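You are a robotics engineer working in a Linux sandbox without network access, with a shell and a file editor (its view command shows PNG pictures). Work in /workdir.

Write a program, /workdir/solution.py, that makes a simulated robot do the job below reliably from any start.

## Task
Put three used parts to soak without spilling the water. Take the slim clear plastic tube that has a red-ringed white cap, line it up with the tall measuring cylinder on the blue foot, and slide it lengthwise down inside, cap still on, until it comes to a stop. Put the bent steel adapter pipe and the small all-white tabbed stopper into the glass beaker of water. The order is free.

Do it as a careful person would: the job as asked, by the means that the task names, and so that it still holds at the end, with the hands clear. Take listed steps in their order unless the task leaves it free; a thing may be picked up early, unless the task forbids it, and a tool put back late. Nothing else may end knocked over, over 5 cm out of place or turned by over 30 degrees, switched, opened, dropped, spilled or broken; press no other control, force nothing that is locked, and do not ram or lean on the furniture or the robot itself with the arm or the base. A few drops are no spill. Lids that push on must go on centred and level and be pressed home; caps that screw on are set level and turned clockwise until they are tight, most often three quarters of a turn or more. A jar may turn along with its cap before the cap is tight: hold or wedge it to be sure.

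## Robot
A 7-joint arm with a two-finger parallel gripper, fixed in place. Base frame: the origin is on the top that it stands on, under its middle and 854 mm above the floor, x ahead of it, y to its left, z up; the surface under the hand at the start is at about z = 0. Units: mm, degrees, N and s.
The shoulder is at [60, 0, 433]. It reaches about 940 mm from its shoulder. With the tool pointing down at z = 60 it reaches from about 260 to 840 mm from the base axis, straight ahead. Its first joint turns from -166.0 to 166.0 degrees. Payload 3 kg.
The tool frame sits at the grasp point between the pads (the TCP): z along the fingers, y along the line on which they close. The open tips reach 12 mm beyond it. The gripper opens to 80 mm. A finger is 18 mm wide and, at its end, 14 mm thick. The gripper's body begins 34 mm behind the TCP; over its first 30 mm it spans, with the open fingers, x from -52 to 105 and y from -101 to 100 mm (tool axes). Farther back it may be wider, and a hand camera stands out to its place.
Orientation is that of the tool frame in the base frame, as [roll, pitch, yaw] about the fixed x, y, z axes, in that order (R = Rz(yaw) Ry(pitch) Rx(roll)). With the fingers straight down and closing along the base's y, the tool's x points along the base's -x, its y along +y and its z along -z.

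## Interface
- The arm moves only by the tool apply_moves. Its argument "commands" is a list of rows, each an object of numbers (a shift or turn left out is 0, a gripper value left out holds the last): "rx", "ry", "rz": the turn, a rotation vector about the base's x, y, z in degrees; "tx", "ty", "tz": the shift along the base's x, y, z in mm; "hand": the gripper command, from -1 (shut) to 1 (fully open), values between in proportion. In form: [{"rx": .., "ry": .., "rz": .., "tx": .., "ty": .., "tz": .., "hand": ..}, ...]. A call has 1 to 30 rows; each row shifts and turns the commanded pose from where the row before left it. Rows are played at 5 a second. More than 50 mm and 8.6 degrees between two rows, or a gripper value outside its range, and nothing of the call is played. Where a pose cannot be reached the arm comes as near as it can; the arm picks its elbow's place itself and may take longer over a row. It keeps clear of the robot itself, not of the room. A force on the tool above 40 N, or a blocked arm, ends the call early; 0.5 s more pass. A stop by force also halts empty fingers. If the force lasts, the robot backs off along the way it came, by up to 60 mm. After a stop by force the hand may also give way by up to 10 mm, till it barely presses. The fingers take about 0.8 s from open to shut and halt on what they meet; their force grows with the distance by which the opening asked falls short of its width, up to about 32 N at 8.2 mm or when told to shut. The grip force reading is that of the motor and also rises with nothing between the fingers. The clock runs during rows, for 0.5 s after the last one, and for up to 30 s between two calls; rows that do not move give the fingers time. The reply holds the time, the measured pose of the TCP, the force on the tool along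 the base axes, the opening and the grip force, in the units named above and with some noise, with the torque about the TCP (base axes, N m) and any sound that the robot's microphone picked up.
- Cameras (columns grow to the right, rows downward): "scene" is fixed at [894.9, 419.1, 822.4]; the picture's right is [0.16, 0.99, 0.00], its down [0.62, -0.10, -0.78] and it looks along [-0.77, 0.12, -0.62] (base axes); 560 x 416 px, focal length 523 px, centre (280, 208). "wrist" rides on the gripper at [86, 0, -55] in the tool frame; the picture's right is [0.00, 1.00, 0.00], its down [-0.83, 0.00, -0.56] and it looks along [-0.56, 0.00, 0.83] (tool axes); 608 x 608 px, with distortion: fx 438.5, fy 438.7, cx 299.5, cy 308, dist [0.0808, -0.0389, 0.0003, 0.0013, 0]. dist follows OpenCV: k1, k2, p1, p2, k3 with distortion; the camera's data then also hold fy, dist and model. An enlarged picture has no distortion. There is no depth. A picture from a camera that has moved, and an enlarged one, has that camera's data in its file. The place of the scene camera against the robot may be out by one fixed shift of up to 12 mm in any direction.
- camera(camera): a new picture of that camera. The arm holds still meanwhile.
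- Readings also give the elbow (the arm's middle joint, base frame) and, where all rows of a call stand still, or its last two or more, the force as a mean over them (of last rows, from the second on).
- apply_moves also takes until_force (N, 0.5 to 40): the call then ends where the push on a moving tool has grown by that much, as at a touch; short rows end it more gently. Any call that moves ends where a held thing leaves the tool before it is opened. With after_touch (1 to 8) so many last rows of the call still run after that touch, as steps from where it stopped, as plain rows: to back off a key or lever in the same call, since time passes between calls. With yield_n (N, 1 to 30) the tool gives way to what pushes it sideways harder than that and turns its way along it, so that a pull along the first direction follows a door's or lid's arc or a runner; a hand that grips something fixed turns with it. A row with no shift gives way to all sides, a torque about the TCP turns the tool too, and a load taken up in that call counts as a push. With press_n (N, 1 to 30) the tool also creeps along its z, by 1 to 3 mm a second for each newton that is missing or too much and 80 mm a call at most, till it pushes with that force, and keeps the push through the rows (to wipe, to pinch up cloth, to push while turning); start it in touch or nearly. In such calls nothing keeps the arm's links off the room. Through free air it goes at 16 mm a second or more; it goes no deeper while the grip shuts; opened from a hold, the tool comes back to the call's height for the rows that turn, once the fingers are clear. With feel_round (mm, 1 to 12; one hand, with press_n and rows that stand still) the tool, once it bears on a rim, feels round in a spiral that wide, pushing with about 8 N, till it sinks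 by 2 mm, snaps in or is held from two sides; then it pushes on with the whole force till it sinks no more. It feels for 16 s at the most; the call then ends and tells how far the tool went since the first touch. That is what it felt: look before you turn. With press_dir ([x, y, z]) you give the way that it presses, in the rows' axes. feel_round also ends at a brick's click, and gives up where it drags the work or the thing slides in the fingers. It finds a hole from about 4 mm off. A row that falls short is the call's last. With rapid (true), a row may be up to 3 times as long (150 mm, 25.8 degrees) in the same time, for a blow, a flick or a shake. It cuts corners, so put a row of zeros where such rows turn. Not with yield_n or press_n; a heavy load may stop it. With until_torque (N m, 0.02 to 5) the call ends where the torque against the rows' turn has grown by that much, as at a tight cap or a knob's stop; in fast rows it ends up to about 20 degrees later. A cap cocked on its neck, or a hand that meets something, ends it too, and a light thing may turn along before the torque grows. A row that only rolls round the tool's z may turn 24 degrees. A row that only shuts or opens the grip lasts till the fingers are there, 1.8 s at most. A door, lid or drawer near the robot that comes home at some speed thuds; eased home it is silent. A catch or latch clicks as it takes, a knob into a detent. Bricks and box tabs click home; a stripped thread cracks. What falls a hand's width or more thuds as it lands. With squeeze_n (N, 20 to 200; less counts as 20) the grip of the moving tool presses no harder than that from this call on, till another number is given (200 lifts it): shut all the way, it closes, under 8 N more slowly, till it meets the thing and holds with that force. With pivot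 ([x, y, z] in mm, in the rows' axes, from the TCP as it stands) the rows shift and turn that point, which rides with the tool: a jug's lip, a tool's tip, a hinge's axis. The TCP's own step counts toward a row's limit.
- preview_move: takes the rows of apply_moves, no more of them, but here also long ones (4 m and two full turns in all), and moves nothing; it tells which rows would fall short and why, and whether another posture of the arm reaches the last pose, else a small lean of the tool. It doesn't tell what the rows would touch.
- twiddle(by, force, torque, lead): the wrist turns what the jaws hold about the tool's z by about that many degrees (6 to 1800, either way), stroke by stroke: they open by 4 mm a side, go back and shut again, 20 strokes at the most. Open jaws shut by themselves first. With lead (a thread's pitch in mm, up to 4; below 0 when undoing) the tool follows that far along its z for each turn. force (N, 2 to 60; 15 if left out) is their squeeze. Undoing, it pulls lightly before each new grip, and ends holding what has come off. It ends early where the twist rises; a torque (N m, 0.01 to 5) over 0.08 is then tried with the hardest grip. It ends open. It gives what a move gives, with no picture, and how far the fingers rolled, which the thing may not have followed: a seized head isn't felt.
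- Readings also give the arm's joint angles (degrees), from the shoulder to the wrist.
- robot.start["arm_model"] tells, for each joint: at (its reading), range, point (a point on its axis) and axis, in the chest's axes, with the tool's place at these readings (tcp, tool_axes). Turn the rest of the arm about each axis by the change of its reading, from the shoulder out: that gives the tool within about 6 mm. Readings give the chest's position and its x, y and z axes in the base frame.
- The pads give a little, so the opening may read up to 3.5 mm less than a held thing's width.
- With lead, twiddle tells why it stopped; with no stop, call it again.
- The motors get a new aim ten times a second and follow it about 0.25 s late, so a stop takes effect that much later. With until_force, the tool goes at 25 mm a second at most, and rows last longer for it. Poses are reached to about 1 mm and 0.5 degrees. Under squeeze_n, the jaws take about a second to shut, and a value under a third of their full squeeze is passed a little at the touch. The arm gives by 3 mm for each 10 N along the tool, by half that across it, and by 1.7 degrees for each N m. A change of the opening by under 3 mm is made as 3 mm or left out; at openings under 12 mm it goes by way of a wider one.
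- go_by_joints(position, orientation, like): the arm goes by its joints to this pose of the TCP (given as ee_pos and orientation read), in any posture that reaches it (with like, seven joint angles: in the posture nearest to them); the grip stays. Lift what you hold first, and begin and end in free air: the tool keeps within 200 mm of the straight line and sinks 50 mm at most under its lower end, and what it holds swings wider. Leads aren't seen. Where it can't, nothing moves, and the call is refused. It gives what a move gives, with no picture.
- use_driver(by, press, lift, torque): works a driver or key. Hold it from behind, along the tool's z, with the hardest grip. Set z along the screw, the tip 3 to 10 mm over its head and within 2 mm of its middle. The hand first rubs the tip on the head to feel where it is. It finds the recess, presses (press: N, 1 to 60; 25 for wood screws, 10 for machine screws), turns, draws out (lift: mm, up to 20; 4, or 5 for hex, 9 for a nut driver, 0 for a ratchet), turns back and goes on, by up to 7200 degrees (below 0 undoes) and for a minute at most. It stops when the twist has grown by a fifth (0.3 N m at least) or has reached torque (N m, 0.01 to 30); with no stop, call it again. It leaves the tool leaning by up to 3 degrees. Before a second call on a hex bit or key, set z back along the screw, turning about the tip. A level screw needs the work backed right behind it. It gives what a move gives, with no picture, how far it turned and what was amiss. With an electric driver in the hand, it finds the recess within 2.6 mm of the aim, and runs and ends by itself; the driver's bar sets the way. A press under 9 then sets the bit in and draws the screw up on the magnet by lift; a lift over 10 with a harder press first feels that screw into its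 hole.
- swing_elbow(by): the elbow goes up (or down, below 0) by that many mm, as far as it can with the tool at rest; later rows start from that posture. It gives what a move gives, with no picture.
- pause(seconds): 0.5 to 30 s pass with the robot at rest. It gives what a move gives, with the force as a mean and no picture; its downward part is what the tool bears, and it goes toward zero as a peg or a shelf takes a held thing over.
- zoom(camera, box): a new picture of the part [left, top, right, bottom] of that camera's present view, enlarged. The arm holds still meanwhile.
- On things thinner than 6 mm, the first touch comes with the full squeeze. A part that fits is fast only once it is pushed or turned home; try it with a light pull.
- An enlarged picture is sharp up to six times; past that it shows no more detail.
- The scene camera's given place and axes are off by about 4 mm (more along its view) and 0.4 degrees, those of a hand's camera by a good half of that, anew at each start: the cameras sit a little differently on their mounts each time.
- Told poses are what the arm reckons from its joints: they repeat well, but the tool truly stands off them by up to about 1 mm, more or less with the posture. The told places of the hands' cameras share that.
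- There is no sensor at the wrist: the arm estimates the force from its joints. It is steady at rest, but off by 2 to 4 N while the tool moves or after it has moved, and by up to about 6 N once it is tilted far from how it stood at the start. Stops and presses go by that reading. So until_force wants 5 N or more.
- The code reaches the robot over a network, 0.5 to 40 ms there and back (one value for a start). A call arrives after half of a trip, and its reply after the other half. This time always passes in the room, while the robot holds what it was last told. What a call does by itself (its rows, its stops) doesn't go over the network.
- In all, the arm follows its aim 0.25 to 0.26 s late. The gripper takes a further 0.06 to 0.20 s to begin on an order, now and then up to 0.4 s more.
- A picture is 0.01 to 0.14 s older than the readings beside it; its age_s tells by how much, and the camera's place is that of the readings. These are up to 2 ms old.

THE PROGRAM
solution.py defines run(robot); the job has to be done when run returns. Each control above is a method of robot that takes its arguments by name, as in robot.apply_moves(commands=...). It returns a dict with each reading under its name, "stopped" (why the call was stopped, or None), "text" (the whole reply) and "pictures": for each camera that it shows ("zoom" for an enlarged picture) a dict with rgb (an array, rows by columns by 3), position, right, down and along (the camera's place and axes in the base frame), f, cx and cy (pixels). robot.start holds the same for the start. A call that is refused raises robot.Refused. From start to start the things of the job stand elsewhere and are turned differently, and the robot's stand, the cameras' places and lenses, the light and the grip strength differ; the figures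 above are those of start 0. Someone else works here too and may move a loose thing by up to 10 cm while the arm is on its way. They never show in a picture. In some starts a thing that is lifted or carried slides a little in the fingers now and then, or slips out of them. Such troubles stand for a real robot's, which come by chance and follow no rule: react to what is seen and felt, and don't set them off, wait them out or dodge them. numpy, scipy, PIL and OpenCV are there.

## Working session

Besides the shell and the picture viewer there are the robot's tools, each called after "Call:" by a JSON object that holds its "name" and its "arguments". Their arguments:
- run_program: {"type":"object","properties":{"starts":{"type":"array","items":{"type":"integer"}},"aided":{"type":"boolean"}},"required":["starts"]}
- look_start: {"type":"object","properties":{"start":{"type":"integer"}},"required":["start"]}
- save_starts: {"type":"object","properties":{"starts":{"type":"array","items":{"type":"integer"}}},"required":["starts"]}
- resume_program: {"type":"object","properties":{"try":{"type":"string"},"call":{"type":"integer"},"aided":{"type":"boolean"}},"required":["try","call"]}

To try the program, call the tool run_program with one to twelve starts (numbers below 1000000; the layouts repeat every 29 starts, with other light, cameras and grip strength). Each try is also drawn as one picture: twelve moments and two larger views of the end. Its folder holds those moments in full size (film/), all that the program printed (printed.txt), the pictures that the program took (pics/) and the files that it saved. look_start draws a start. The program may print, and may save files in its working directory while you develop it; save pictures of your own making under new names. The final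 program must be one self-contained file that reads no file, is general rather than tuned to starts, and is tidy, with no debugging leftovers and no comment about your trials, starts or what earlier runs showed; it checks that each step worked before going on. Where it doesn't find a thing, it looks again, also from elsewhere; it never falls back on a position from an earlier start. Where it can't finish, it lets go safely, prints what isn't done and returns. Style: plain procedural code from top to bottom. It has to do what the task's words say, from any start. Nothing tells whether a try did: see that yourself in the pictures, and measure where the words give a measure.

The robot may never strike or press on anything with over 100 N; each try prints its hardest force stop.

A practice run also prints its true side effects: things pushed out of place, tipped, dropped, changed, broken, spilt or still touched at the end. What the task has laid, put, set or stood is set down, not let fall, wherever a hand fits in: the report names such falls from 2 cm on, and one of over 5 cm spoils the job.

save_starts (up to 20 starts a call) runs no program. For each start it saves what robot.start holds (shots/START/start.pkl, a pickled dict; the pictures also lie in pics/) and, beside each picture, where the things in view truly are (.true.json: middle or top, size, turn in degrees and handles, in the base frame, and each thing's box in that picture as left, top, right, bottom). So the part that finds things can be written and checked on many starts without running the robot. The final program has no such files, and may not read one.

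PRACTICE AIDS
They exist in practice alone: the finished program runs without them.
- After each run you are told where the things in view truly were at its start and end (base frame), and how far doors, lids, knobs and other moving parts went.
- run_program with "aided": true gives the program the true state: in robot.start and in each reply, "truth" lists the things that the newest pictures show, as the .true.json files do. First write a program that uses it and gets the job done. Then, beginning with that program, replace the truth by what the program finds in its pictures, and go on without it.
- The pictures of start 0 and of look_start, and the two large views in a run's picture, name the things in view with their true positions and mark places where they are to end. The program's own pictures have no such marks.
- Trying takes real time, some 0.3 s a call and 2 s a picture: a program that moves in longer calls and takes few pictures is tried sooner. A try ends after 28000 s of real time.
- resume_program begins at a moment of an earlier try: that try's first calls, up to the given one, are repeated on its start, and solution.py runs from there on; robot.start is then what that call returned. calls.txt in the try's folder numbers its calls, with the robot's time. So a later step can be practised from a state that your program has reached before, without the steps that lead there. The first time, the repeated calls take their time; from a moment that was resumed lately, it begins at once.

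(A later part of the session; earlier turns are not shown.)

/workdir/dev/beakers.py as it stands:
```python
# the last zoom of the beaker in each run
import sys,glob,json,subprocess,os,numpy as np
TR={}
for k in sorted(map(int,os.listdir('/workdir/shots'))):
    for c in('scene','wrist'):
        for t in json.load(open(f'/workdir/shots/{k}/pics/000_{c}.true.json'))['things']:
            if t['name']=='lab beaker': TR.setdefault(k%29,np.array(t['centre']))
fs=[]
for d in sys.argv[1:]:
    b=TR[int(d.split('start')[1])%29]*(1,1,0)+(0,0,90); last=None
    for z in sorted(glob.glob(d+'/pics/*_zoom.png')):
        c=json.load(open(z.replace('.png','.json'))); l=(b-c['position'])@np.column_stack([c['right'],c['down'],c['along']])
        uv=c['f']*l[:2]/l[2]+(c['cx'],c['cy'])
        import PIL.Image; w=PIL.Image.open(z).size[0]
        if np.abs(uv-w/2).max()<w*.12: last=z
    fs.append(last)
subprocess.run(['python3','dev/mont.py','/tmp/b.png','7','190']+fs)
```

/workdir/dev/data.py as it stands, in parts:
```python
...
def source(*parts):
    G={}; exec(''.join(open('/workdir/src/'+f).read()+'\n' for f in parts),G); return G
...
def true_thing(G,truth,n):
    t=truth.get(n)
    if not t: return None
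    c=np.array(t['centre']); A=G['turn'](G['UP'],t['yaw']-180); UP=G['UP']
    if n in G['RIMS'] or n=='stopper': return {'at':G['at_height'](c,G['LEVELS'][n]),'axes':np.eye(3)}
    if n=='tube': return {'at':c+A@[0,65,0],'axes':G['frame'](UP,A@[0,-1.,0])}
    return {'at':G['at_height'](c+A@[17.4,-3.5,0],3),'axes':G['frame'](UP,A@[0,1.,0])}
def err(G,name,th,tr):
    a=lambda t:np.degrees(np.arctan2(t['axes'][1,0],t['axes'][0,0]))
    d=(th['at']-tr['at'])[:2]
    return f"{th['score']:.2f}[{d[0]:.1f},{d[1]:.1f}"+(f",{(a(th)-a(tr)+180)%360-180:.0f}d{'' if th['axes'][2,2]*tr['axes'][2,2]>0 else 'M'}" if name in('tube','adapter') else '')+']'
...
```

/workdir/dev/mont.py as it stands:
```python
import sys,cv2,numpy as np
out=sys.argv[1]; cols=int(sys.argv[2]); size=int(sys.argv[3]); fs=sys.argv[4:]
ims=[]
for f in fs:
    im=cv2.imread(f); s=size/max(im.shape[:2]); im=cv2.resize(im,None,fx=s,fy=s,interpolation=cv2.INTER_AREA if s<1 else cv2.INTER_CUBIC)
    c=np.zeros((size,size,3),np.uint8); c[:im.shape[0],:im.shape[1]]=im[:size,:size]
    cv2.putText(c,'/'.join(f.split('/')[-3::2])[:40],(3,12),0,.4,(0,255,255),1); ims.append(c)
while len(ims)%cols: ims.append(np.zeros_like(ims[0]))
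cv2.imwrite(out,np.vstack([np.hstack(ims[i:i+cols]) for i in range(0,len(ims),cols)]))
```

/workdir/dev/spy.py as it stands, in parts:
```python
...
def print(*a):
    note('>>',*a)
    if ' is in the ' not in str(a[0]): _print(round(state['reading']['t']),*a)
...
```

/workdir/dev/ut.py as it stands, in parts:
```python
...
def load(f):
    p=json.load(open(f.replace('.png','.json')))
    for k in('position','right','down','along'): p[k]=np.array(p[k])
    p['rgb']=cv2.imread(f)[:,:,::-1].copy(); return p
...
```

View /tmp/b.png

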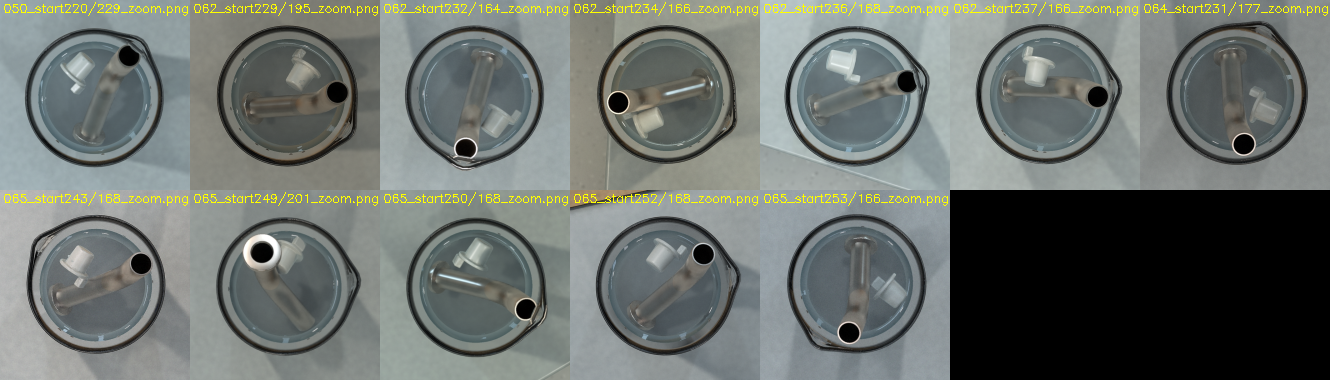

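Call:
{"name": "run_program", "arguments": {"starts": [254,255,256,257,258,259,260,261,262,263,264,265]}}

```text
start 254: the program ran to its end; ended at 276 s after 205 calls; force stops 0; side effects: none; picture: runs/066_start254/film.png
truly, at the start (base frame, mm): plastic reservoir tube middle [366.0, 497.0, 9.0], turned -135.0 degrees; measuring cylinder middle [368.0, 817.0, 121.0], turned -5.0 degrees; white tabbed stopper middle [239.0, 822.0, 6.0], turned 138.0 degrees; lab beaker middle [-6.0, 533.0, 44.0], turned 3.0 degrees; bent steel adapter middle [68.0, 359.0, 5.0], turned -135.0 degrees
truly, at the end (base frame, mm): plastic reservoir tube middle [367.0, 818.0, 196.0], turned -150.0 degrees; measuring cylinder middle [368.0, 817.0, 121.0], turned -5.0 degrees; lab beaker middle [-6.0, 533.0, 44.0], turned 2.0 degrees; red-ringed cap middle [367.0, 818.0, 255.0], turned -150.0 degrees; front carton flap middle [591.0, 455.0, 314.0], turned to 104.0 degrees (shut 0.0, open 180.0)
truly, parts that move: front carton flap turns from 0 (shut) to 180 (open) degrees: 104 at the start, 104 to 104 on the way, 104 at the end; back carton flap turns from 0 (shut) to 180 (open) degrees: 104 at the start, 104 to 104 on the way, 104 at the end; valve knob turns from 0 (shut) to 180 (open) degrees: -0 at the start, -0 to -0 on the way, -0 at the end
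the stopper is in the beaker
the adapter is in the beaker
the tube has slid by 41 mm in the fingers
the tube is in the cylinder

start 255: the program ran to its end; ended at 267 s after 200 calls; force stops 0; side effects: none; picture: runs/066_start255/film.png
truly, at the start (base frame, mm): plastic reservoir tube middle [331.0, 461.0, 9.0], turned -135.0 degrees; measuring cylinder middle [393.0, 774.0, 121.0], turned -173.0 degrees; white tabbed stopper middle [384.0, 569.0, 6.0], turned 37.0 degrees; lab beaker middle [-1.0, 568.0, 44.0], turned -7.0 degrees; bent steel adapter middle [33.0, 324.0, 5.0], turned -135.0 degrees; front carton flap middle [556.0, 420.0, 314.0], turned to 104.0 degrees (shut 0.0, open 180.0); back carton flap middle [603.0, 372.0, 314.0], turned to 104.0 degrees (shut 0.0, open 180.0)
truly, at the end (base frame, mm): plastic reservoir tube middle [393.0, 772.0, 196.0], turned -119.0 degrees; measuring cylinder middle [393.0, 774.0, 121.0], turned -173.0 degrees; lab beaker middle [-1.0, 568.0, 44.0], turned -7.0 degrees; red-ringed cap middle [393.0, 772.0, 255.0], turned -119.0 degrees; front carton flap middle [556.0, 420.0, 314.0], turned to 104.0 degrees (shut 0.0, open 180.0)
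truly, parts that move: front carton flap turns from 0 (shut) to 180 (open) degrees: 104 at the start, 104 to 104 on the way, 104 at the end; back carton flap turns from 0 (shut) to 180 (open) degrees: 104 at the start, 104 to 104 on the way, 104 at the end; valve knob turns from 0 (shut) to 180 (open) degrees: -0 at the start, -0 to -0 on the way, -0 at the end
the stopper is in the beaker
the adapter is in the beaker
the tube is in the cylinder

start 256: the program ran to its end; ended at 290 s after 218 calls; force stops 0; side effects: none; picture: runs/066_start256/film.png
truly, at the start (base frame, mm): plastic reservoir tube middle [610.0, 92.0, 9.0], turned 180.0 degrees; measuring cylinder middle [709.0, 347.0, 121.0], turned -91.0 degrees; white tabbed stopper middle [370.0, 280.0, 6.0], turned -64.0 degrees; lab beaker middle [285.0, 387.0, 44.0], turned -87.0 degrees; bent steel adapter middle [302.0, 205.0, 5.0], turned 180.0 degrees
truly, at the end (base frame, mm): plastic reservoir tube middle [711.0, 345.0, 196.0], turned 165.0 degrees; measuring cylinder middle [709.0, 347.0, 121.0], turned -91.0 degrees; lab beaker middle [285.0, 387.0, 44.0], turned -87.0 degrees; bent steel adapter middle [286.0, 385.0, 42.0], turned 25.0 degrees; red-ringed cap middle [711.0, 345.0, 255.0], turned 165.0 degrees
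truly, parts that move: front carton flap turns from 0 (shut) to 180 (open) degrees: 104 at the start, 104 to 104 on the way, 104 at the end; back carton flap turns from 0 (shut) to 180 (open) degrees: 104 at the start, 104 to 104 on the way, 104 at the end; valve knob turns from 0 (shut) to 180 (open) degrees: -0 at the start, -0 to -0 on the way, -0 at the end
the stopper is not seen where it was; looking again
the stopper is in the beaker
the adapter is in the beaker
the tube is in the cylinder

start 257: the program ran to its end; ended at 264 s after 205 calls; force stops 0; side effects: none; picture: runs/066_start257/film.png
truly, at the start (base frame, mm): plastic reservoir tube middle [366.0, 497.0, 9.0], turned -135.0 degrees; measuring cylinder middle [368.0, 832.0, 121.0], turned 16.0 degrees; white tabbed stopper middle [337.0, 689.0, 6.0], turned -134.0 degrees; lab beaker middle [179.0, 481.0, 44.0], turned -125.0 degrees; bent steel adapter middle [68.0, 359.0, 5.0], turned -135.0 degrees; front carton flap middle [591.0, 455.0, 314.0], turned to 104.0 degrees (shut 0.0, open 180.0); back carton flap middle [639.0, 408.0, 314.0], turned to 104.0 degrees (shut 0.0, open 180.0)
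truly, at the end (base frame, mm): plastic reservoir tube middle [367.0, 833.0, 196.0], turned -136.0 degrees; measuring cylinder middle [368.0, 832.0, 121.0], turned 16.0 degrees; white tabbed stopper middle [183.0, 462.0, 33.0], turned 115.0 degrees; lab beaker middle [179.0, 481.0, 44.0], turned -125.0 degrees; bent steel adapter middle [175.0, 481.0, 42.0], turned 53.0 degrees; red-ringed cap middle [367.0, 833.0, 255.0], turned -136.0 degrees; front carton flap middle [591.0, 455.0, 314.0], turned to 104.0 degrees (shut 0.0, open 180.0)
truly, parts that move: front carton flap turns from 0 (shut) to 180 (open) degrees: 104 at the start, 104 to 104 on the way, 104 at the end; back carton flap turns from 0 (shut) to 180 (open) degrees: 104 at the start, 104 to 104 on the way, 104 at the end; valve knob turns from 0 (shut) to 180 (open) degrees: -0 at the start, -0 to -0 on the way, -0 at the end
the stopper is in the beaker
the adapter is in the beaker
the tube is in the cylinder

start 258: the program ran to its end; ended at 308 s after 232 calls; force stops 0; side effects: none; picture: runs/066_start258/film.png
truly, at the start (base frame, mm): plastic reservoir tube middle [331.0, 461.0, 9.0], turned -135.0 degrees; measuring cylinder middle [397.0, 738.0, 121.0], turned -82.0 degrees; white tabbed stopper middle [217.0, 523.0, 6.0], turned -85.0 degrees; lab beaker middle [66.0, 441.0, 44.0], turned -31.0 degrees; bent steel adapter middle [33.0, 324.0, 5.0], turned -135.0 degrees; front carton flap middle [556.0, 420.0, 314.0], turned to 104.0 degrees (shut 0.0, open 180.0); back carton flap middle [603.0, 372.0, 314.0], turned to 104.0 degrees (shut 0.0, open 180.0)
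truly, at the end (base frame, mm): plastic reservoir tube middle [397.0, 740.0, 196.0], turned -120.0 degrees; measuring cylinder middle [397.0, 738.0, 121.0], turned -82.0 degrees; lab beaker middle [64.0, 441.0, 44.0], turned -31.0 degrees; bent steel adapter middle [68.0, 440.0, 42.0], turned 41.0 degrees; red-ringed cap middle [397.0, 740.0, 255.0], turned -120.0 degrees; front carton flap middle [556.0, 420.0, 314.0], turned to 104.0 degrees (shut 0.0, open 180.0); back carton flap middle [603.0, 372.0, 314.0], turned to 104.0 degrees (shut 0.0, open 180.0)
truly, parts that move: front carton flap turns from 0 (shut) to 180 (open) degrees: 104 at the start, 104 to 104 on the way, 104 at the end; back carton flap turns from 0 (shut) to 180 (open) degrees: 104 at the start, 104 to 104 on the way, 104 at the end; valve knob turns from 0 (shut) to 180 (open) degrees: -0 at the start, -0 to -0 on the way, -0 at the end
the stopper is in the beaker
moving the adapter to where it can be taken properly
the adapter has slid by 13 mm in the fingers
the adapter is in the beaker
the tube is in the cylinder

start 259: the program ran to its end; ended at 276 s after 204 calls; force stops 0; side effects: none; picture: runs/066_start259/film.png
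truly, at the start (base frame, mm): plastic reservoir tube middle [402.0, 461.0, 9.0], turned -135.0 degrees; measuring cylinder middle [430.0, 766.0, 121.0], turned -131.0 degrees; white tabbed stopper middle [22.0, 488.0, 6.0], turned 98.0 degrees; lab beaker middle [287.0, 652.0, 44.0], turned -40.0 degrees; bent steel adapter middle [104.0, 324.0, 5.0], turned -135.0 degrees; front carton flap middle [627.0, 420.0, 314.0], turned to 104.0 degrees (shut 0.0, open 180.0); back carton flap middle [674.0, 373.0, 314.0], turned to 104.0 degrees (shut 0.0, open 180.0)
truly, at the end (base frame, mm): plastic reservoir tube middle [430.0, 765.0, 196.0], turned -135.0 degrees; measuring cylinder middle [430.0, 766.0, 121.0], turned -131.0 degrees; white tabbed stopper middle [275.0, 646.0, 33.0], turned 74.0 degrees; lab beaker middle [287.0, 652.0, 44.0], turned -40.0 degrees; bent steel adapter middle [291.0, 652.0, 42.0], turned -76.0 degrees; red-ringed cap middle [430.0, 765.0, 255.0], turned -135.0 degrees; front carton flap middle [627.0, 420.0, 314.0], turned to 104.0 degrees (shut 0.0, open 180.0)
truly, parts that move: front carton flap turns from 0 (shut) to 180 (open) degrees: 104 at the start, 104 to 104 on the way, 104 at the end; back carton flap turns from 0 (shut) to 180 (open) degrees: 104 at the start, 104 to 104 on the way, 104 at the end; valve knob turns from 0 (shut) to 180 (open) degrees: -0 at the start, -0 to -0 on the way, -0 at the end
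the stopper is in the beaker
the adapter is in the beaker
the tube is in the cylinder

start 260: the program ran to its end; ended at 263 s after 203 calls; force stops 0; side effects: none; picture: runs/066_start260/film.png
truly, at the start (base frame, mm): plastic reservoir tube middle [366.0, 497.0, 9.0], turned -135.0 degrees; measuring cylinder middle [251.0, 788.0, 121.0], turned -81.0 degrees; white tabbed stopper middle [8.0, 518.0, 6.0], turned 88.0 degrees; lab beaker middle [143.0, 557.0, 44.0], turned -31.0 degrees; bent steel adapter middle [68.0, 359.0, 5.0], turned -135.0 degrees; front carton flap middle [591.0, 455.0, 314.0], turned to 104.0 degrees (shut 0.0, open 180.0); back carton flap middle [639.0, 408.0, 314.0], turned to 104.0 degrees (shut 0.0, open 180.0)
truly, at the end (base frame, mm): plastic reservoir tube middle [250.0, 789.0, 196.0], turned -105.0 degrees; measuring cylinder middle [251.0, 788.0, 121.0], turned -81.0 degrees; lab beaker middle [143.0, 557.0, 44.0], turned -31.0 degrees; bent steel adapter middle [145.0, 551.0, 42.0], turned -154.0 degrees; red-ringed cap middle [250.0, 789.0, 255.0], turned -105.0 degrees
truly, parts that move: front carton flap turns from 0 (shut) to 180 (open) degrees: 104 at the start, 104 to 104 on the way, 104 at the end; back carton flap turns from 0 (shut) to 180 (open) degrees: 104 at the start, 104 to 104 on the way, 104 at the end; valve knob turns from 0 (shut) to 180 (open) degrees: -0 at the start, -0 to -0 on the way, -0 at the end
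the stopper is in the beaker
the adapter is in the beaker
the tube is in the cylinder

start 261: the program ran to its end; ended at 271 s after 202 calls; force stops 0; side effects: none; picture: runs/066_start261/film.png
truly, at the start (base frame, mm): plastic reservoir tube middle [366.0, 497.0, 9.0], turned -135.0 degrees; measuring cylinder middle [296.0, 803.0, 121.0], turned 74.0 degrees; white tabbed stopper middle [6.0, 603.0, 6.0], turned 8.0 degrees; lab beaker middle [233.0, 591.0, 44.0], turned 155.0 degrees; bent steel adapter middle [68.0, 359.0, 5.0], turned -135.0 degrees
truly, at the end (base frame, mm): plastic reservoir tube middle [297.0, 801.0, 196.0], turned -120.0 degrees; measuring cylinder middle [296.0, 803.0, 121.0], turned 74.0 degrees; lab beaker middle [233.0, 591.0, 44.0], turned 155.0 degrees; bent steel adapter middle [231.0, 584.0, 42.0], turned -143.0 degrees; red-ringed cap middle [297.0, 801.0, 255.0], turned -120.0 degrees
truly, parts that move: front carton flap turns from 0 (shut) to 180 (open) degrees: 104 at the start, 104 to 104 on the way, 104 at the end; back carton flap turns from 0 (shut) to 180 (open) degrees: 104 at the start, 104 to 104 on the way, 104 at the end; valve knob turns from 0 (shut) to 180 (open) degrees: -0 at the start, -0 to -0 on the way, -0 at the end
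the stopper is in the beaker
the adapter is in the beaker
the tube has slid by 55 mm in the fingers
the tube is in the cylinder

start 262: the program ran to its end; ended at 265 s after 199 calls; force stops 0; side effects: none; picture: runs/066_start262/film.png
truly, at the start (base frame, mm): plastic reservoir tube middle [331.0, 461.0, 9.0], turned -135.0 degrees; measuring cylinder middle [293.0, 780.0, 121.0], turned -40.0 degrees; white tabbed stopper middle [191.0, 443.0, 6.0], turned 18.0 degrees; lab beaker middle [156.0, 706.0, 44.0], turned 73.0 degrees; bent steel adapter middle [33.0, 324.0, 5.0], turned -135.0 degrees
truly, at the end (base frame, mm): plastic reservoir tube middle [294.0, 779.0, 196.0], turned -105.0 degrees; measuring cylinder middle [293.0, 780.0, 121.0], turned -40.0 degrees; white tabbed stopper middle [137.0, 715.0, 33.0], turned -24.0 degrees; lab beaker middle [156.0, 706.0, 44.0], turned 72.0 degrees; bent steel adapter middle [162.0, 711.0, 42.0], turned -29.0 degrees; red-ringed cap middle [294.0, 779.0, 255.0], turned -105.0 degrees
truly, parts that move: front carton flap turns from 0 (shut) to 180 (open) degrees: 104 at the start, 104 to 104 on the way, 104 at the end; back carton flap turns from 0 (shut) to 180 (open) degrees: 104 at the start, 104 to 104 on the way, 104 at the end; valve knob turns from 0 (shut) to 180 (open) degrees: -0 at the start, -0 to -0 on the way, -0 at the end
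the stopper is in the beaker
the adapter is in the beaker
the tube is in the cylinder

start 263: the program ran to its end; ended at 271 s after 202 calls; force stops 0; side effects: none; picture: runs/066_start263/film.png
truly, at the start (base frame, mm): plastic reservoir tube middle [331.0, 532.0, 9.0], turned -135.0 degrees; measuring cylinder middle [370.0, 688.0, 121.0], turned -56.0 degrees; white tabbed stopper middle [208.0, 721.0, 6.0], turned -150.0 degrees; lab beaker middle [27.0, 678.0, 44.0], turned 113.0 degrees; bent steel adapter middle [33.0, 394.0, 5.0], turned -135.0 degrees
truly, at the end (base frame, mm): plastic reservoir tube middle [370.0, 689.0, 196.0], turned -105.0 degrees; measuring cylinder middle [370.0, 688.0, 121.0], turned -56.0 degrees; lab beaker middle [27.0, 678.0, 44.0], turned 113.0 degrees; red-ringed cap middle [370.0, 689.0, 255.0], turned -105.0 degrees; front carton flap middle [556.0, 490.0, 314.0], turned to 104.0 degrees (shut 0.0, open 180.0); back carton flap middle [603.0, 443.0, 314.0], turned to 104.0 degrees (shut 0.0, open 180.0); tall carton middle [580.0, 467.0, 150.0], turned -135.0 degrees
truly, parts that move: front carton flap turns from 0 (shut) to 180 (open) degrees: 104 at the start, 104 to 104 on the way, 104 at the end; back carton flap turns from 0 (shut) to 180 (open) degrees: 104 at the start, 104 to 104 on the way, 104 at the end; valve knob turns from 0 (shut) to 180 (open) degrees: -0 at the start, -0 to -0 on the way, -0 at the end
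the stopper is in the beaker
the adapter is in the beaker
the tube is in the cylinder

start 264: the program ran to its end; ended at 281 s after 218 calls; force stops 0; side effects: none; picture: runs/066_start264/film.png
truly, at the start (base frame, mm): plastic reservoir tube middle [366.0, 497.0, 9.0], turned -135.0 degrees; measuring cylinder middle [279.0, 838.0, 121.0], turned 180.0 degrees; white tabbed stopper middle [257.0, 458.0, 6.0], turned 32.0 degrees; lab beaker middle [228.0, 707.0, 44.0], turned 42.0 degrees; bent steel adapter middle [68.0, 359.0, 5.0], turned -135.0 degrees; front carton flap middle [591.0, 455.0, 314.0], turned to 104.0 degrees (shut 0.0, open 180.0); back carton flap middle [639.0, 408.0, 314.0], turned to 104.0 degrees (shut 0.0, open 180.0)
truly, at the end (base frame, mm): plastic reservoir tube middle [277.0, 839.0, 196.0], turned -120.0 degrees; measuring cylinder middle [279.0, 838.0, 121.0], turned 179.0 degrees; white tabbed stopper middle [209.0, 705.0, 33.0], turned -139.0 degrees; lab beaker middle [228.0, 707.0, 44.0], turned 42.0 degrees; bent steel adapter middle [230.0, 708.0, 42.0], turned -58.0 degrees; red-ringed cap middle [277.0, 839.0, 255.0], turned -120.0 degrees
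truly, parts that move: front carton flap turns from 0 (shut) to 180 (open) degrees: 104 at the start, 104 to 104 on the way, 104 at the end; back carton flap turns from 0 (shut) to 180 (open) degrees: 104 at the start, 104 to 104 on the way, 104 at the end; valve knob turns from 0 (shut) to 180 (open) degrees: -0 at the start, -0 to -0 on the way, -0 at the end
the stopper is in the beaker
the adapter is in the beaker
the tube is in the cylinder

start 265: the program ran to its end; ended at 272 s after 203 calls; force stops 0; side effects: none; picture: runs/066_start265/film.png
truly, at the start (base frame, mm): plastic reservoir tube middle [560.0, 92.0, 9.0], turned 180.0 degrees; measuring cylinder middle [663.0, 220.0, 121.0], turned 67.0 degrees; white tabbed stopper middle [368.0, 341.0, 6.0], turned 21.0 degrees; lab beaker middle [263.0, 400.0, 44.0], turned 32.0 degrees; bent steel adapter middle [252.0, 205.0, 5.0], turned 180.0 degrees; front carton flap middle [690.0, -97.0, 314.0], turned to 104.0 degrees (shut 0.0, open 180.0)
truly, at the end (base frame, mm): plastic reservoir tube middle [663.0, 220.0, 196.0], turned -180.0 degrees; measuring cylinder middle [663.0, 220.0, 121.0], turned 67.0 degrees; lab beaker middle [263.0, 400.0, 44.0], turned 32.0 degrees; red-ringed cap middle [663.0, 220.0, 255.0], turned -180.0 degrees; front carton flap middle [690.0, -97.0, 314.0], turned to 104.0 degrees (shut 0.0, open 180.0); back carton flap middle [690.0, -164.0, 314.0], turned to 104.0 degrees (shut 0.0, open 180.0)
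truly, parts that move: front carton flap turns from 0 (shut) to 180 (open) degrees: 104 at the start, 104 to 104 on the way, 104 at the end; back carton flap turns from 0 (shut) to 180 (open) degrees: 104 at the start, 104 to 104 on the way, 104 at the end; valve knob turns from 0 (shut) to 180 (open) degrees: -0 at the start, -0 to -0 on the way, -0 at the end
the stopper is in the beaker
the adapter is in the beaker
the tube is in the cylinder
```

```bash
cd /workdir && cp solution.py old/solution_0750.py; python3 dev/beakers.py runs/066_start2{54,55,56,58,60,61,63,65}; cat > /tmp/p3.py <<'EOF'
import sys; sys.path.insert(0,'/workdir/dev')
from data import *
G=source('a_head.py','b_arm.py')
N={'measuring cylinder':'cylinder','lab beaker':'beaker','white tabbed stopper':'stopper','bent steel adapter':'adapter','plastic reservoir tube':'tube'}
TR={}
for k in sorted(map(int,os.listdir('/workdir/shots'))):
    for c in('scene','wrist'):
        for t in json.load(open(f'/workdir/shots/{k}/pics/000_{c}.true.json'))['things']:
            if t['name'] in N: TR.setdefault(k%29,{}).setdefault(N[t['name']],t)
sc={n:[] for n in G['NAMES']}
for f in sorted(glob.glob('/tmp/sv/*.pkl')):
    n=int(f.split('start')[1][:-4]); s=pickle.load(open(f,'rb'))
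    for name in G['NAMES']:
        tr=true_thing(G,TR[n%29],name)
        sc[name].append(s['things'][name]['score'])
        if tr and np.linalg.norm((tr['at']-s['things'][name]['at'])[:2])>9: print(n,name,err(G,name,s['things'][name],tr))
for n in sc: print(n,np.sort(sc[n])[:6].round(2),np.median(sc[n]).round(2))
EOF
python3 /tmp/p3.py
```

```text
124 adapter 0.36[-3.4,10.5,6d]
140 adapter 0.38[-5.4,8.5,6d]
216 adapter 0.41[-5.4,10.5,6d]
220 adapter 0.35[-5.4,8.5,6d]
227 adapter 0.31[-5.4,10.5,6d]
236 adapter 0.42[-3.4,8.5,6d]
243 adapter 0.37[-3.4,10.5,6d]
249 adapter 0.36[-5.4,8.5,6d]
cylinder [0.56 0.59 0.59 0.64 0.65 0.65] 0.82
beaker [0.22 0.24 0.24 0.24 0.25 0.27] 0.41
stopper [0.61 0.67 0.74 0.75 0.75 0.75] 0.99
adapter [0.31 0.31 0.33 0.33 0.35 0.35] 0.43
tube [0.23 0.25 0.27 0.29 0.3  0.3 ] 0.42
```

View /tmp/b.png

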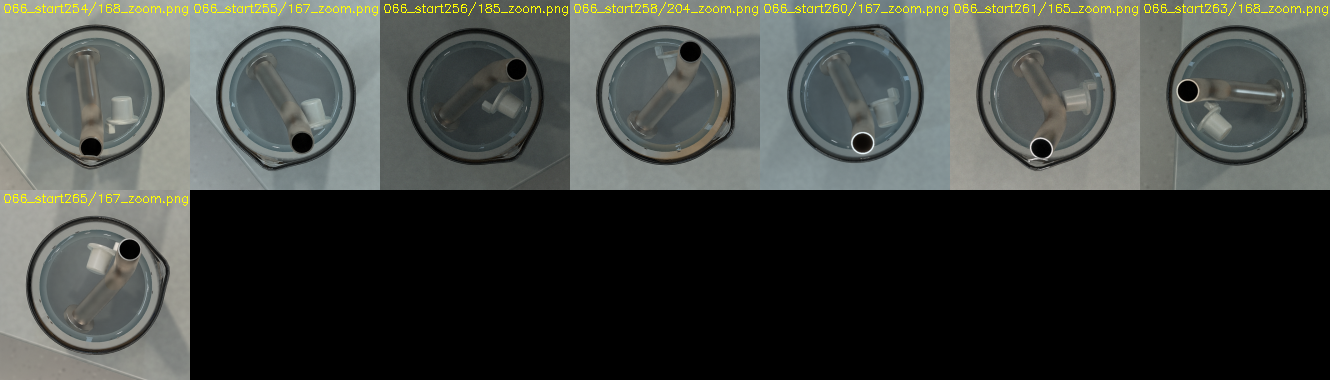

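Call:
{"name": "run_program", "arguments": {"starts": [10007,23456,48211,77003,131071,250001,333337,480019,555001,700123,812345,999983]}}

```text
start 10007: the program ran to its end; ended at 269 s after 200 calls; force stops 0; side effects: none; picture: runs/067_start10007/film.png
truly, at the start (base frame, mm): plastic reservoir tube middle [331.0, 532.0, 9.0], turned -135.0 degrees; measuring cylinder middle [370.0, 688.0, 121.0], turned -56.0 degrees; white tabbed stopper middle [208.0, 721.0, 6.0], turned -150.0 degrees; lab beaker middle [27.0, 678.0, 44.0], turned 113.0 degrees; bent steel adapter middle [33.0, 394.0, 5.0], turned -135.0 degrees
truly, at the end (base frame, mm): plastic reservoir tube middle [370.0, 687.0, 196.0], turned -135.0 degrees; measuring cylinder middle [370.0, 688.0, 121.0], turned -56.0 degrees; lab beaker middle [27.0, 678.0, 44.0], turned 113.0 degrees; red-ringed cap middle [370.0, 687.0, 255.0], turned -135.0 degrees; front carton flap middle [556.0, 490.0, 314.0], turned to 104.0 degrees (shut 0.0, open 180.0); tall carton middle [580.0, 467.0, 150.0], turned -135.0 degrees
truly, parts that move: front carton flap turns from 0 (shut) to 180 (open) degrees: 104 at the start, 104 to 104 on the way, 104 at the end; back carton flap turns from 0 (shut) to 180 (open) degrees: 104 at the start, 104 to 104 on the way, 104 at the end; valve knob turns from 0 (shut) to 180 (open) degrees: -0 at the start, -0 to -0 on the way, -0 at the end
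the stopper is in the beaker
the adapter is in the beaker
the tube is in the cylinder

start 23456: the program ran to its end; ended at 271 s after 204 calls; force stops 0; side effects: none; picture: runs/067_start23456/film.png
truly, at the start (base frame, mm): plastic reservoir tube middle [610.0, 92.0, 9.0], turned 180.0 degrees; measuring cylinder middle [709.0, 347.0, 121.0], turned -91.0 degrees; white tabbed stopper middle [370.0, 280.0, 6.0], turned -64.0 degrees; lab beaker middle [285.0, 387.0, 44.0], turned -86.0 degrees; bent steel adapter middle [302.0, 205.0, 5.0], turned 180.0 degrees; front carton flap middle [740.0, -97.0, 314.0], turned to 104.0 degrees (shut 0.0, open 180.0); back carton flap middle [740.0, -163.0, 314.0], turned to 104.0 degrees (shut 0.0, open 180.0)
truly, at the end (base frame, mm): plastic reservoir tube middle [709.0, 345.0, 196.0], turned -180.0 degrees; measuring cylinder middle [709.0, 347.0, 121.0], turned -91.0 degrees; white tabbed stopper middle [292.0, 365.0, 33.0], turned -38.0 degrees; lab beaker middle [285.0, 387.0, 44.0], turned -86.0 degrees; bent steel adapter middle [281.0, 389.0, 42.0], turned 61.0 degrees; red-ringed cap middle [709.0, 345.0, 255.0], turned -180.0 degrees
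truly, parts that move: front carton flap turns from 0 (shut) to 180 (open) degrees: 104 at the start, 104 to 104 on the way, 104 at the end; back carton flap turns from 0 (shut) to 180 (open) degrees: 104 at the start, 104 to 104 on the way, 104 at the end; valve knob turns from 0 (shut) to 180 (open) degrees: -0 at the start, -0 to -0 on the way, -0 at the end
the stopper is in the beaker
the adapter is in the beaker
the tube is in the cylinder

start 48211: the program ran to its end; ended at 305 s after 230 calls; force stops 0; side effects: none; picture: runs/067_start48211/film.png
truly, at the start (base frame, mm): plastic reservoir tube middle [610.0, 142.0, 9.0], turned 180.0 degrees; measuring cylinder middle [734.0, 224.0, 121.0], turned 162.0 degrees; white tabbed stopper middle [433.0, 325.0, 6.0], turned 91.0 degrees; lab beaker middle [307.0, 454.0, 44.0], turned -91.0 degrees; bent steel adapter middle [302.0, 255.0, 5.0], turned 180.0 degrees
truly, at the end (base frame, mm): plastic reservoir tube middle [732.0, 223.0, 196.0], turned -150.0 degrees; measuring cylinder middle [734.0, 224.0, 121.0], turned 162.0 degrees; white tabbed stopper middle [304.0, 431.0, 33.0], turned -155.0 degrees; lab beaker middle [307.0, 454.0, 44.0], turned -91.0 degrees; bent steel adapter middle [308.0, 451.0, 42.0], turned -2.0 degrees; red-ringed cap middle [732.0, 223.0, 255.0], turned -150.0 degrees; front carton flap middle [740.0, -47.0, 314.0], turned to 104.0 degrees (shut 0.0, open 180.0); back carton flap middle [740.0, -114.0, 314.0], turned to 104.0 degrees (shut 0.0, open 180.0); tall carton middle [740.0, -80.0, 150.0], turned 180.0 degrees
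truly, parts that move: front carton flap turns from 0 (shut) to 180 (open) degrees: 104 at the start, 104 to 104 on the way, 104 at the end; back carton flap turns from 0 (shut) to 180 (open) degrees: 104 at the start, 104 to 104 on the way, 104 at the end; valve knob turns from 0 (shut) to 180 (open) degrees: -0 at the start, -0 to -0 on the way, -0 at the end
the stopper is in the beaker
the adapter is in the beaker
moving the tube to where it can be taken properly
the tube is in the cylinder

start 77003: the program ran to its end; ended at 303 s after 231 calls; force stops 0; side effects: none; picture: runs/067_start77003/film.png
truly, at the start (base frame, mm): plastic reservoir tube middle [610.0, 92.0, 9.0], turned 180.0 degrees; measuring cylinder middle [496.0, 279.0, 121.0], turned -40.0 degrees; white tabbed stopper middle [416.0, 357.0, 6.0], turned -73.0 degrees; lab beaker middle [333.0, 416.0, 44.0], turned 72.0 degrees; bent steel adapter middle [302.0, 205.0, 5.0], turned 180.0 degrees
truly, at the end (base frame, mm): plastic reservoir tube middle [498.0, 278.0, 196.0], turned -150.0 degrees; measuring cylinder middle [496.0, 279.0, 121.0], turned -40.0 degrees; white tabbed stopper middle [347.0, 403.0, 33.0], turned 87.0 degrees; lab beaker middle [333.0, 416.0, 44.0], turned 72.0 degrees; bent steel adapter middle [333.0, 419.0, 42.0], turned 50.0 degrees; red-ringed cap middle [498.0, 278.0, 255.0], turned -150.0 degrees
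truly, parts that move: front carton flap turns from 0 (shut) to 180 (open) degrees: 104 at the start, 104 to 104 on the way, 104 at the end; back carton flap turns from 0 (shut) to 180 (open) degrees: 104 at the start, 104 to 104 on the way, 104 at the end; valve knob turns from 0 (shut) to 180 (open) degrees: -0 at the start, -0 to -0 on the way, -0 at the end
the stopper is in the beaker
the adapter is in the beaker
moving the tube to where it can be taken properly
the tube is in the cylinder

start 131071: the program ran to its end; ended at 304 s after 229 calls; force stops 0; side effects: none; picture: runs/067_start131071/film.png
truly, at the start (base frame, mm): plastic reservoir tube middle [366.0, 497.0, 9.0], turned -135.0 degrees; measuring cylinder middle [247.0, 758.0, 121.0], turned 155.0 degrees; white tabbed stopper middle [88.0, 589.0, 6.0], turned -3.0 degrees; lab beaker middle [206.0, 483.0, 44.0], turned 37.0 degrees; bent steel adapter middle [68.0, 359.0, 5.0], turned -135.0 degrees
truly, at the end (base frame, mm): plastic reservoir tube middle [249.0, 757.0, 196.0], turned -106.0 degrees; measuring cylinder middle [248.0, 758.0, 121.0], turned 155.0 degrees; lab beaker middle [206.0, 482.0, 44.0], turned 37.0 degrees; bent steel adapter middle [209.0, 483.0, 42.0], turned 64.0 degrees; red-ringed cap middle [249.0, 757.0, 255.0], turned -106.0 degrees
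truly, parts that move: front carton flap turns from 0 (shut) to 180 (open) degrees: 104 at the start, 104 to 104 on the way, 104 at the end; back carton flap turns from 0 (shut) to 180 (open) degrees: 104 at the start, 104 to 104 on the way, 104 at the end; valve knob turns from 0 (shut) to 180 (open) degrees: -0 at the start, -0 to -0 on the way, -0 at the end
the stopper is in the beaker
the adapter is in the beaker
moving the tube to where it can be taken properly
the tube is in the cylinder

start 250001: the program ran to its end; ended at 262 s after 200 calls; force stops 0; side effects: none; picture: runs/067_start250001/film.png
truly, at the start (base frame, mm): plastic reservoir tube middle [331.0, 461.0, 9.0], turned -135.0 degrees; measuring cylinder middle [319.0, 717.0, 121.0], turned -135.0 degrees; white tabbed stopper middle [113.0, 557.0, 6.0], turned -68.0 degrees; lab beaker middle [16.0, 519.0, 44.0], turned -28.0 degrees; bent steel adapter middle [33.0, 324.0, 5.0], turned -135.0 degrees; front carton flap middle [556.0, 420.0, 314.0], turned to 104.0 degrees (shut 0.0, open 180.0); back carton flap middle [603.0, 372.0, 314.0], turned to 104.0 degrees (shut 0.0, open 180.0)
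truly, at the end (base frame, mm): plastic reservoir tube middle [319.0, 717.0, 196.0], turned -120.0 degrees; measuring cylinder middle [319.0, 717.0, 121.0], turned -135.0 degrees; lab beaker middle [16.0, 519.0, 44.0], turned -29.0 degrees; bent steel adapter middle [17.0, 523.0, 42.0], turned 10.0 degrees; red-ringed cap middle [319.0, 717.0, 255.0], turned -120.0 degrees; front carton flap middle [556.0, 420.0, 314.0], turned to 104.0 degrees (shut 0.0, open 180.0)
truly, parts that move: front carton flap turns from 0 (shut) to 180 (open) degrees: 104 at the start, 104 to 104 on the way, 104 at the end; back carton flap turns from 0 (shut) to 180 (open) degrees: 104 at the start, 104 to 104 on the way, 104 at the end; valve knob turns from 0 (shut) to 180 (open) degrees: -0 at the start, -0 to -0 on the way, -0 at the end
the stopper is in the beaker
the adapter is in the beaker
the tube is in the cylinder

start 333337: the program ran to its end; ended at 605 s after 441 calls; force stops 0; side effects: none; picture: runs/067_start333337/film.png
truly, at the start (base frame, mm): plastic reservoir tube middle [610.0, 42.0, 9.0], turned 180.0 degrees; measuring cylinder middle [711.0, 150.0, 121.0], turned -138.0 degrees; white tabbed stopper middle [647.0, 263.0, 6.0], turned 97.0 degrees; lab beaker middle [237.0, 268.0, 44.0], turned 156.0 degrees; bent steel adapter middle [302.0, 155.0, 5.0], turned 180.0 degrees
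truly, at the end (base frame, mm): plastic reservoir tube middle [710.0, 151.0, 196.0], turned -52.0 degrees; measuring cylinder middle [711.0, 150.0, 121.0], turned -138.0 degrees; lab beaker middle [237.0, 269.0, 44.0], turned 156.0 degrees; bent steel adapter middle [236.0, 269.0, 42.0], turned -23.0 degrees; red-ringed cap middle [710.0, 151.0, 255.0], turned -62.0 degrees; front carton flap middle [740.0, -147.0, 314.0], turned to 104.0 degrees (shut 0.0, open 180.0); back carton flap middle [740.0, -214.0, 314.0], turned to 104.0 degrees (shut 0.0, open 180.0)
truly, parts that move: front carton flap turns from 0 (shut) to 180 (open) degrees: 104 at the start, 104 to 104 on the way, 104 at the end; back carton flap turns from 0 (shut) to 180 (open) degrees: 104 at the start, 104 to 104 on the way, 104 at the end; valve knob turns from 0 (shut) to 180 (open) degrees: -0 at the start, -0 to -0 on the way, -0 at the end
the stopper is in the beaker
the adapter is in the beaker
moving the tube to where it can be taken properly
the tube has slid by 75 mm in the fingers
the tube slipped out of the fingers
found the tube at another place
the tube has slid by 7 mm in the fingers
the tube has slid by 145 mm in the fingers
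the tube has slid by 35 mm in the fingers
the tube has slid by 22 mm in the fingers
the tube did not go home; drawing it out again
the tube has slid by 96 mm in the fingers
the tube has slid by 66 mm in the fingers
the tube has slid by 31 mm in the fingers
the tube has slid by 11 mm in the fingers
the tube did not go home; drawing it out again
the tube does not go into the cylinder
found the tube at another place
the tube has slid by 11 mm in the fingers
the tube has slid by 13 mm in the fingers
the tube did not go home; drawing it out again
the tube did not go home; drawing it out again
the tube did not go home; drawing it out again
the tube is in the cylinder

start 480019: the program ran to its end; ended at 329 s after 255 calls; force stops 0; side effects: none; picture: runs/067_start480019/film.png
truly, at the start (base frame, mm): plastic reservoir tube middle [610.0, 42.0, 9.0], turned 180.0 degrees; measuring cylinder middle [711.0, 150.0, 121.0], turned -138.0 degrees; white tabbed stopper middle [647.0, 263.0, 6.0], turned 97.0 degrees; lab beaker middle [237.0, 268.0, 44.0], turned 156.0 degrees; bent steel adapter middle [302.0, 155.0, 5.0], turned 180.0 degrees
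truly, at the end (base frame, mm): plastic reservoir tube middle [712.0, 152.0, 196.0], turned -180.0 degrees; measuring cylinder middle [711.0, 150.0, 121.0], turned -138.0 degrees; lab beaker middle [236.0, 268.0, 44.0], turned 156.0 degrees; bent steel adapter middle [234.0, 274.0, 42.0], turned 34.0 degrees; red-ringed cap middle [712.0, 152.0, 255.0], turned -180.0 degrees; front carton flap middle [740.0, -147.0, 314.0], turned to 104.0 degrees (shut 0.0, open 180.0); back carton flap middle [740.0, -214.0, 314.0], turned to 104.0 degrees (shut 0.0, open 180.0); tall carton middle [740.0, -180.0, 150.0], turned 180.0 degrees
truly, parts that move: front carton flap turns from 0 (shut) to 180 (open) degrees: 104 at the start, 104 to 104 on the way, 104 at the end; back carton flap turns from 0 (shut) to 180 (open) degrees: 104 at the start, 104 to 104 on the way, 104 at the end; valve knob turns from 0 (shut) to 180 (open) degrees: -0 at the start, -0 to -0 on the way, -0 at the end
the stopper is in the beaker
the adapter is in the beaker
moving the tube to where it can be taken properly
the tube slipped out of the fingers
the tube is in the cylinder

start 555001: the program ran to its end; ended at 265 s after 201 calls; force stops 0; side effects: none; picture: runs/067_start555001/film.png
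truly, at the start (base frame, mm): plastic reservoir tube middle [366.0, 497.0, 9.0], turned -135.0 degrees; measuring cylinder middle [251.0, 788.0, 121.0], turned -81.0 degrees; white tabbed stopper middle [8.0, 518.0, 6.0], turned 88.0 degrees; lab beaker middle [143.0, 557.0, 44.0], turned -31.0 degrees; bent steel adapter middle [68.0, 359.0, 5.0], turned -135.0 degrees; back carton flap middle [639.0, 408.0, 314.0], turned to 104.0 degrees (shut 0.0, open 180.0); front carton flap middle [591.0, 455.0, 314.0], turned to 104.0 degrees (shut 0.0, open 180.0); tall carton middle [615.0, 431.0, 150.0], turned -135.0 degrees; black flask cap middle [449.0, 221.0, 36.0], turned -126.0 degrees; wide glass flask middle [390.0, 264.0, 31.0], turned -126.0 degrees; grey flask cap middle [501.0, 242.0, 26.0], turned -130.0 degrees
truly, at the end (base frame, mm): plastic reservoir tube middle [249.0, 787.0, 196.0], turned -104.0 degrees; measuring cylinder middle [251.0, 788.0, 121.0], turned -81.0 degrees; lab beaker middle [143.0, 557.0, 44.0], turned -31.0 degrees; bent steel adapter middle [143.0, 556.0, 42.0], turned 158.0 degrees; red-ringed cap middle [249.0, 787.0, 255.0], turned -104.0 degrees
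truly, parts that move: back carton flap turns from 0 (shut) to 180 (open) degrees: 104 at the start, 104 to 104 on the way, 104 at the end; front carton flap turns from 0 (shut) to 180 (open) degrees: 104 at the start, 104 to 104 on the way, 104 at the end; valve knob turns from 0 (shut) to 180 (open) degrees: -0 at the start, -0 to -0 on the way, -0 at the end
the stopper is in the beaker
the adapter is in the beaker
the tube has slid by 66 mm in the fingers
the tube has slid by 7 mm in the fingers
the tube is in the cylinder

start 700123: the program ran to its end; ended at 306 s after 224 calls; force stops 0; side effects: none; picture: runs/067_start700123/film.png
truly, at the start (base frame, mm): plastic reservoir tube middle [560.0, 142.0, 9.0], turned 180.0 degrees; measuring cylinder middle [466.0, 215.0, 121.0], turned -95.0 degrees; white tabbed stopper middle [651.0, 455.0, 6.0], turned 73.0 degrees; lab beaker middle [274.0, 414.0, 44.0], turned 23.0 degrees; bent steel adapter middle [252.0, 255.0, 5.0], turned 180.0 degrees
truly, at the end (base frame, mm): plastic reservoir tube middle [465.0, 216.0, 196.0], turned -90.0 degrees; measuring cylinder middle [466.0, 215.0, 121.0], turned -95.0 degrees; lab beaker middle [274.0, 414.0, 44.0], turned 23.0 degrees; bent steel adapter middle [269.0, 421.0, 42.0], turned 62.0 degrees; red-ringed cap middle [465.0, 216.0, 255.0], turned -90.0 degrees; front carton flap middle [690.0, -47.0, 314.0], turned to 104.0 degrees (shut 0.0, open 180.0); back carton flap middle [690.0, -113.0, 314.0], turned to 104.0 degrees (shut 0.0, open 180.0); small zip bag middle [399.0, 59.0, 6.0]; tall carton middle [690.0, -80.0, 150.0], turned 180.0 degrees
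truly, parts that move: front carton flap turns from 0 (shut) to 180 (open) degrees: 104 at the start, 104 to 104 on the way, 104 at the end; back carton flap turns from 0 (shut) to 180 (open) degrees: 104 at the start, 104 to 104 on the way, 104 at the end; valve knob turns from 0 (shut) to 180 (open) degrees: -0 at the start, -0 to -0 on the way, -0 at the end
the stopper is in the beaker
the adapter is in the beaker
moving the tube to where it can be taken properly
the tube is in the cylinder

start 812345: the program ran to its end; ended at 282 s after 225 calls; force stops 0; side effects: none; picture: runs/067_start812345/film.png
truly, at the start (base frame, mm): plastic reservoir tube middle [331.0, 461.0, 9.0], turned -135.0 degrees; measuring cylinder middle [397.0, 738.0, 121.0], turned -82.0 degrees; white tabbed stopper middle [217.0, 523.0, 6.0], turned -85.0 degrees; lab beaker middle [66.0, 441.0, 44.0], turned -31.0 degrees; bent steel adapter middle [33.0, 324.0, 5.0], turned -135.0 degrees; front carton flap middle [556.0, 420.0, 314.0], turned to 104.0 degrees (shut 0.0, open 180.0); back carton flap middle [603.0, 372.0, 314.0], turned to 104.0 degrees (shut 0.0, open 180.0); tall carton middle [580.0, 396.0, 150.0], turned -135.0 degrees
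truly, at the end (base frame, mm): plastic reservoir tube middle [396.0, 741.0, 196.0], turned -134.0 degrees; measuring cylinder middle [397.0, 738.0, 121.0], turned -82.0 degrees; lab beaker middle [68.0, 442.0, 44.0], turned -30.0 degrees; bent steel adapter middle [71.0, 441.0, 42.0], turned 22.0 degrees; red-ringed cap middle [396.0, 741.0, 255.0], turned -134.0 degrees; front carton flap middle [556.0, 420.0, 314.0], turned to 104.0 degrees (shut 0.0, open 180.0); back carton flap middle [603.0, 372.0, 314.0], turned to 104.0 degrees (shut 0.0, open 180.0)
truly, parts that move: front carton flap turns from 0 (shut) to 180 (open) degrees: 104 at the start, 104 to 104 on the way, 104 at the end; back carton flap turns from 0 (shut) to 180 (open) degrees: 104 at the start, 104 to 104 on the way, 104 at the end; valve knob turns from 0 (shut) to 180 (open) degrees: -0 at the start, -0 to -0 on the way, -0 at the end
the stopper is in the beaker
moving the adapter to where it can be taken properly
the adapter is in the beaker
the tube is in the cylinder

start 999983: the program ran to its end; ended at 303 s after 226 calls; force stops 0; side effects: none; picture: runs/067_start999983/film.png
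truly, at the start (base frame, mm): plastic reservoir tube middle [560.0, 142.0, 9.0], turned 180.0 degrees; measuring cylinder middle [466.0, 214.0, 121.0], turned -95.0 degrees; white tabbed stopper middle [651.0, 455.0, 6.0], turned 73.0 degrees; lab beaker middle [275.0, 414.0, 44.0], turned 23.0 degrees; bent steel adapter middle [252.0, 255.0, 5.0], turned 180.0 degrees; front carton flap middle [690.0, -47.0, 314.0], turned to 104.0 degrees (shut 0.0, open 180.0); back carton flap middle [690.0, -114.0, 314.0], turned to 104.0 degrees (shut 0.0, open 180.0)
truly, at the end (base frame, mm): plastic reservoir tube middle [465.0, 216.0, 196.0], turned -90.0 degrees; measuring cylinder middle [466.0, 214.0, 121.0], turned -95.0 degrees; white tabbed stopper middle [283.0, 397.0, 33.0], turned -42.0 degrees; lab beaker middle [274.0, 414.0, 44.0], turned 23.0 degrees; bent steel adapter middle [274.0, 416.0, 41.0], turned 32.0 degrees; red-ringed cap middle [465.0, 216.0, 255.0], turned -90.0 degrees; front carton flap middle [690.0, -47.0, 314.0], turned to 104.0 degrees (shut 0.0, open 180.0); back carton flap middle [690.0, -114.0, 314.0], turned to 104.0 degrees (shut 0.0, open 180.0); small zip bag middle [399.0, 59.0, 6.0]
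truly, parts that move: front carton flap turns from 0 (shut) to 180 (open) degrees: 104 at the start, 104 to 104 on the way, 104 at the end; back carton flap turns from 0 (shut) to 180 (open) degrees: 104 at the start, 104 to 104 on the way, 104 at the end; valve knob turns from 0 (shut) to 180 (open) degrees: -0 at the start, -0 to -0 on the way, -0 at the end
the stopper is in the beaker
the adapter is in the beaker
moving the tube to where it can be taken properly
the tube is in the cylinder
```

```bash
cd /workdir && d=runs/067_start333337/pics; ls $d | grep png | awk -F_ '$1>175' | tr '\n' ' '; python3 dev/mont.py /tmp/b.png 6 250 $(ls $d/*.png | grep -v scene | awk -F/ '{split($NF,a,"_"); if (a[1]>200) print}' | head -36)
```

```text
184_wrist.png 204_wrist.png 205_zoom.png 214_wrist.png 222_wrist.png 225_wrist.png 236_wrist.png 237_zoom.png 242_wrist.png 243_zoom.png 252_wrist.png 259_wrist.png 262_wrist.png 268_wrist.png 269_zoom.png 279_wrist.png 288_wrist.png 296_wrist.png 311_wrist.png 312_zoom.png 321_wrist.png 331_wrist.png 340_wrist.png 348_wrist.png 409_wrist.png 410_zoom.png 416_wrist.png 417_zoom.png 426_wrist.png 432_wrist.png 435_wrist.png 443_wrist.png 444_zoom.png 453_wrist.png 459_wrist.png 464_wrist.png 469_wrist.png 485_wrist.png 486_zoom.png 
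```

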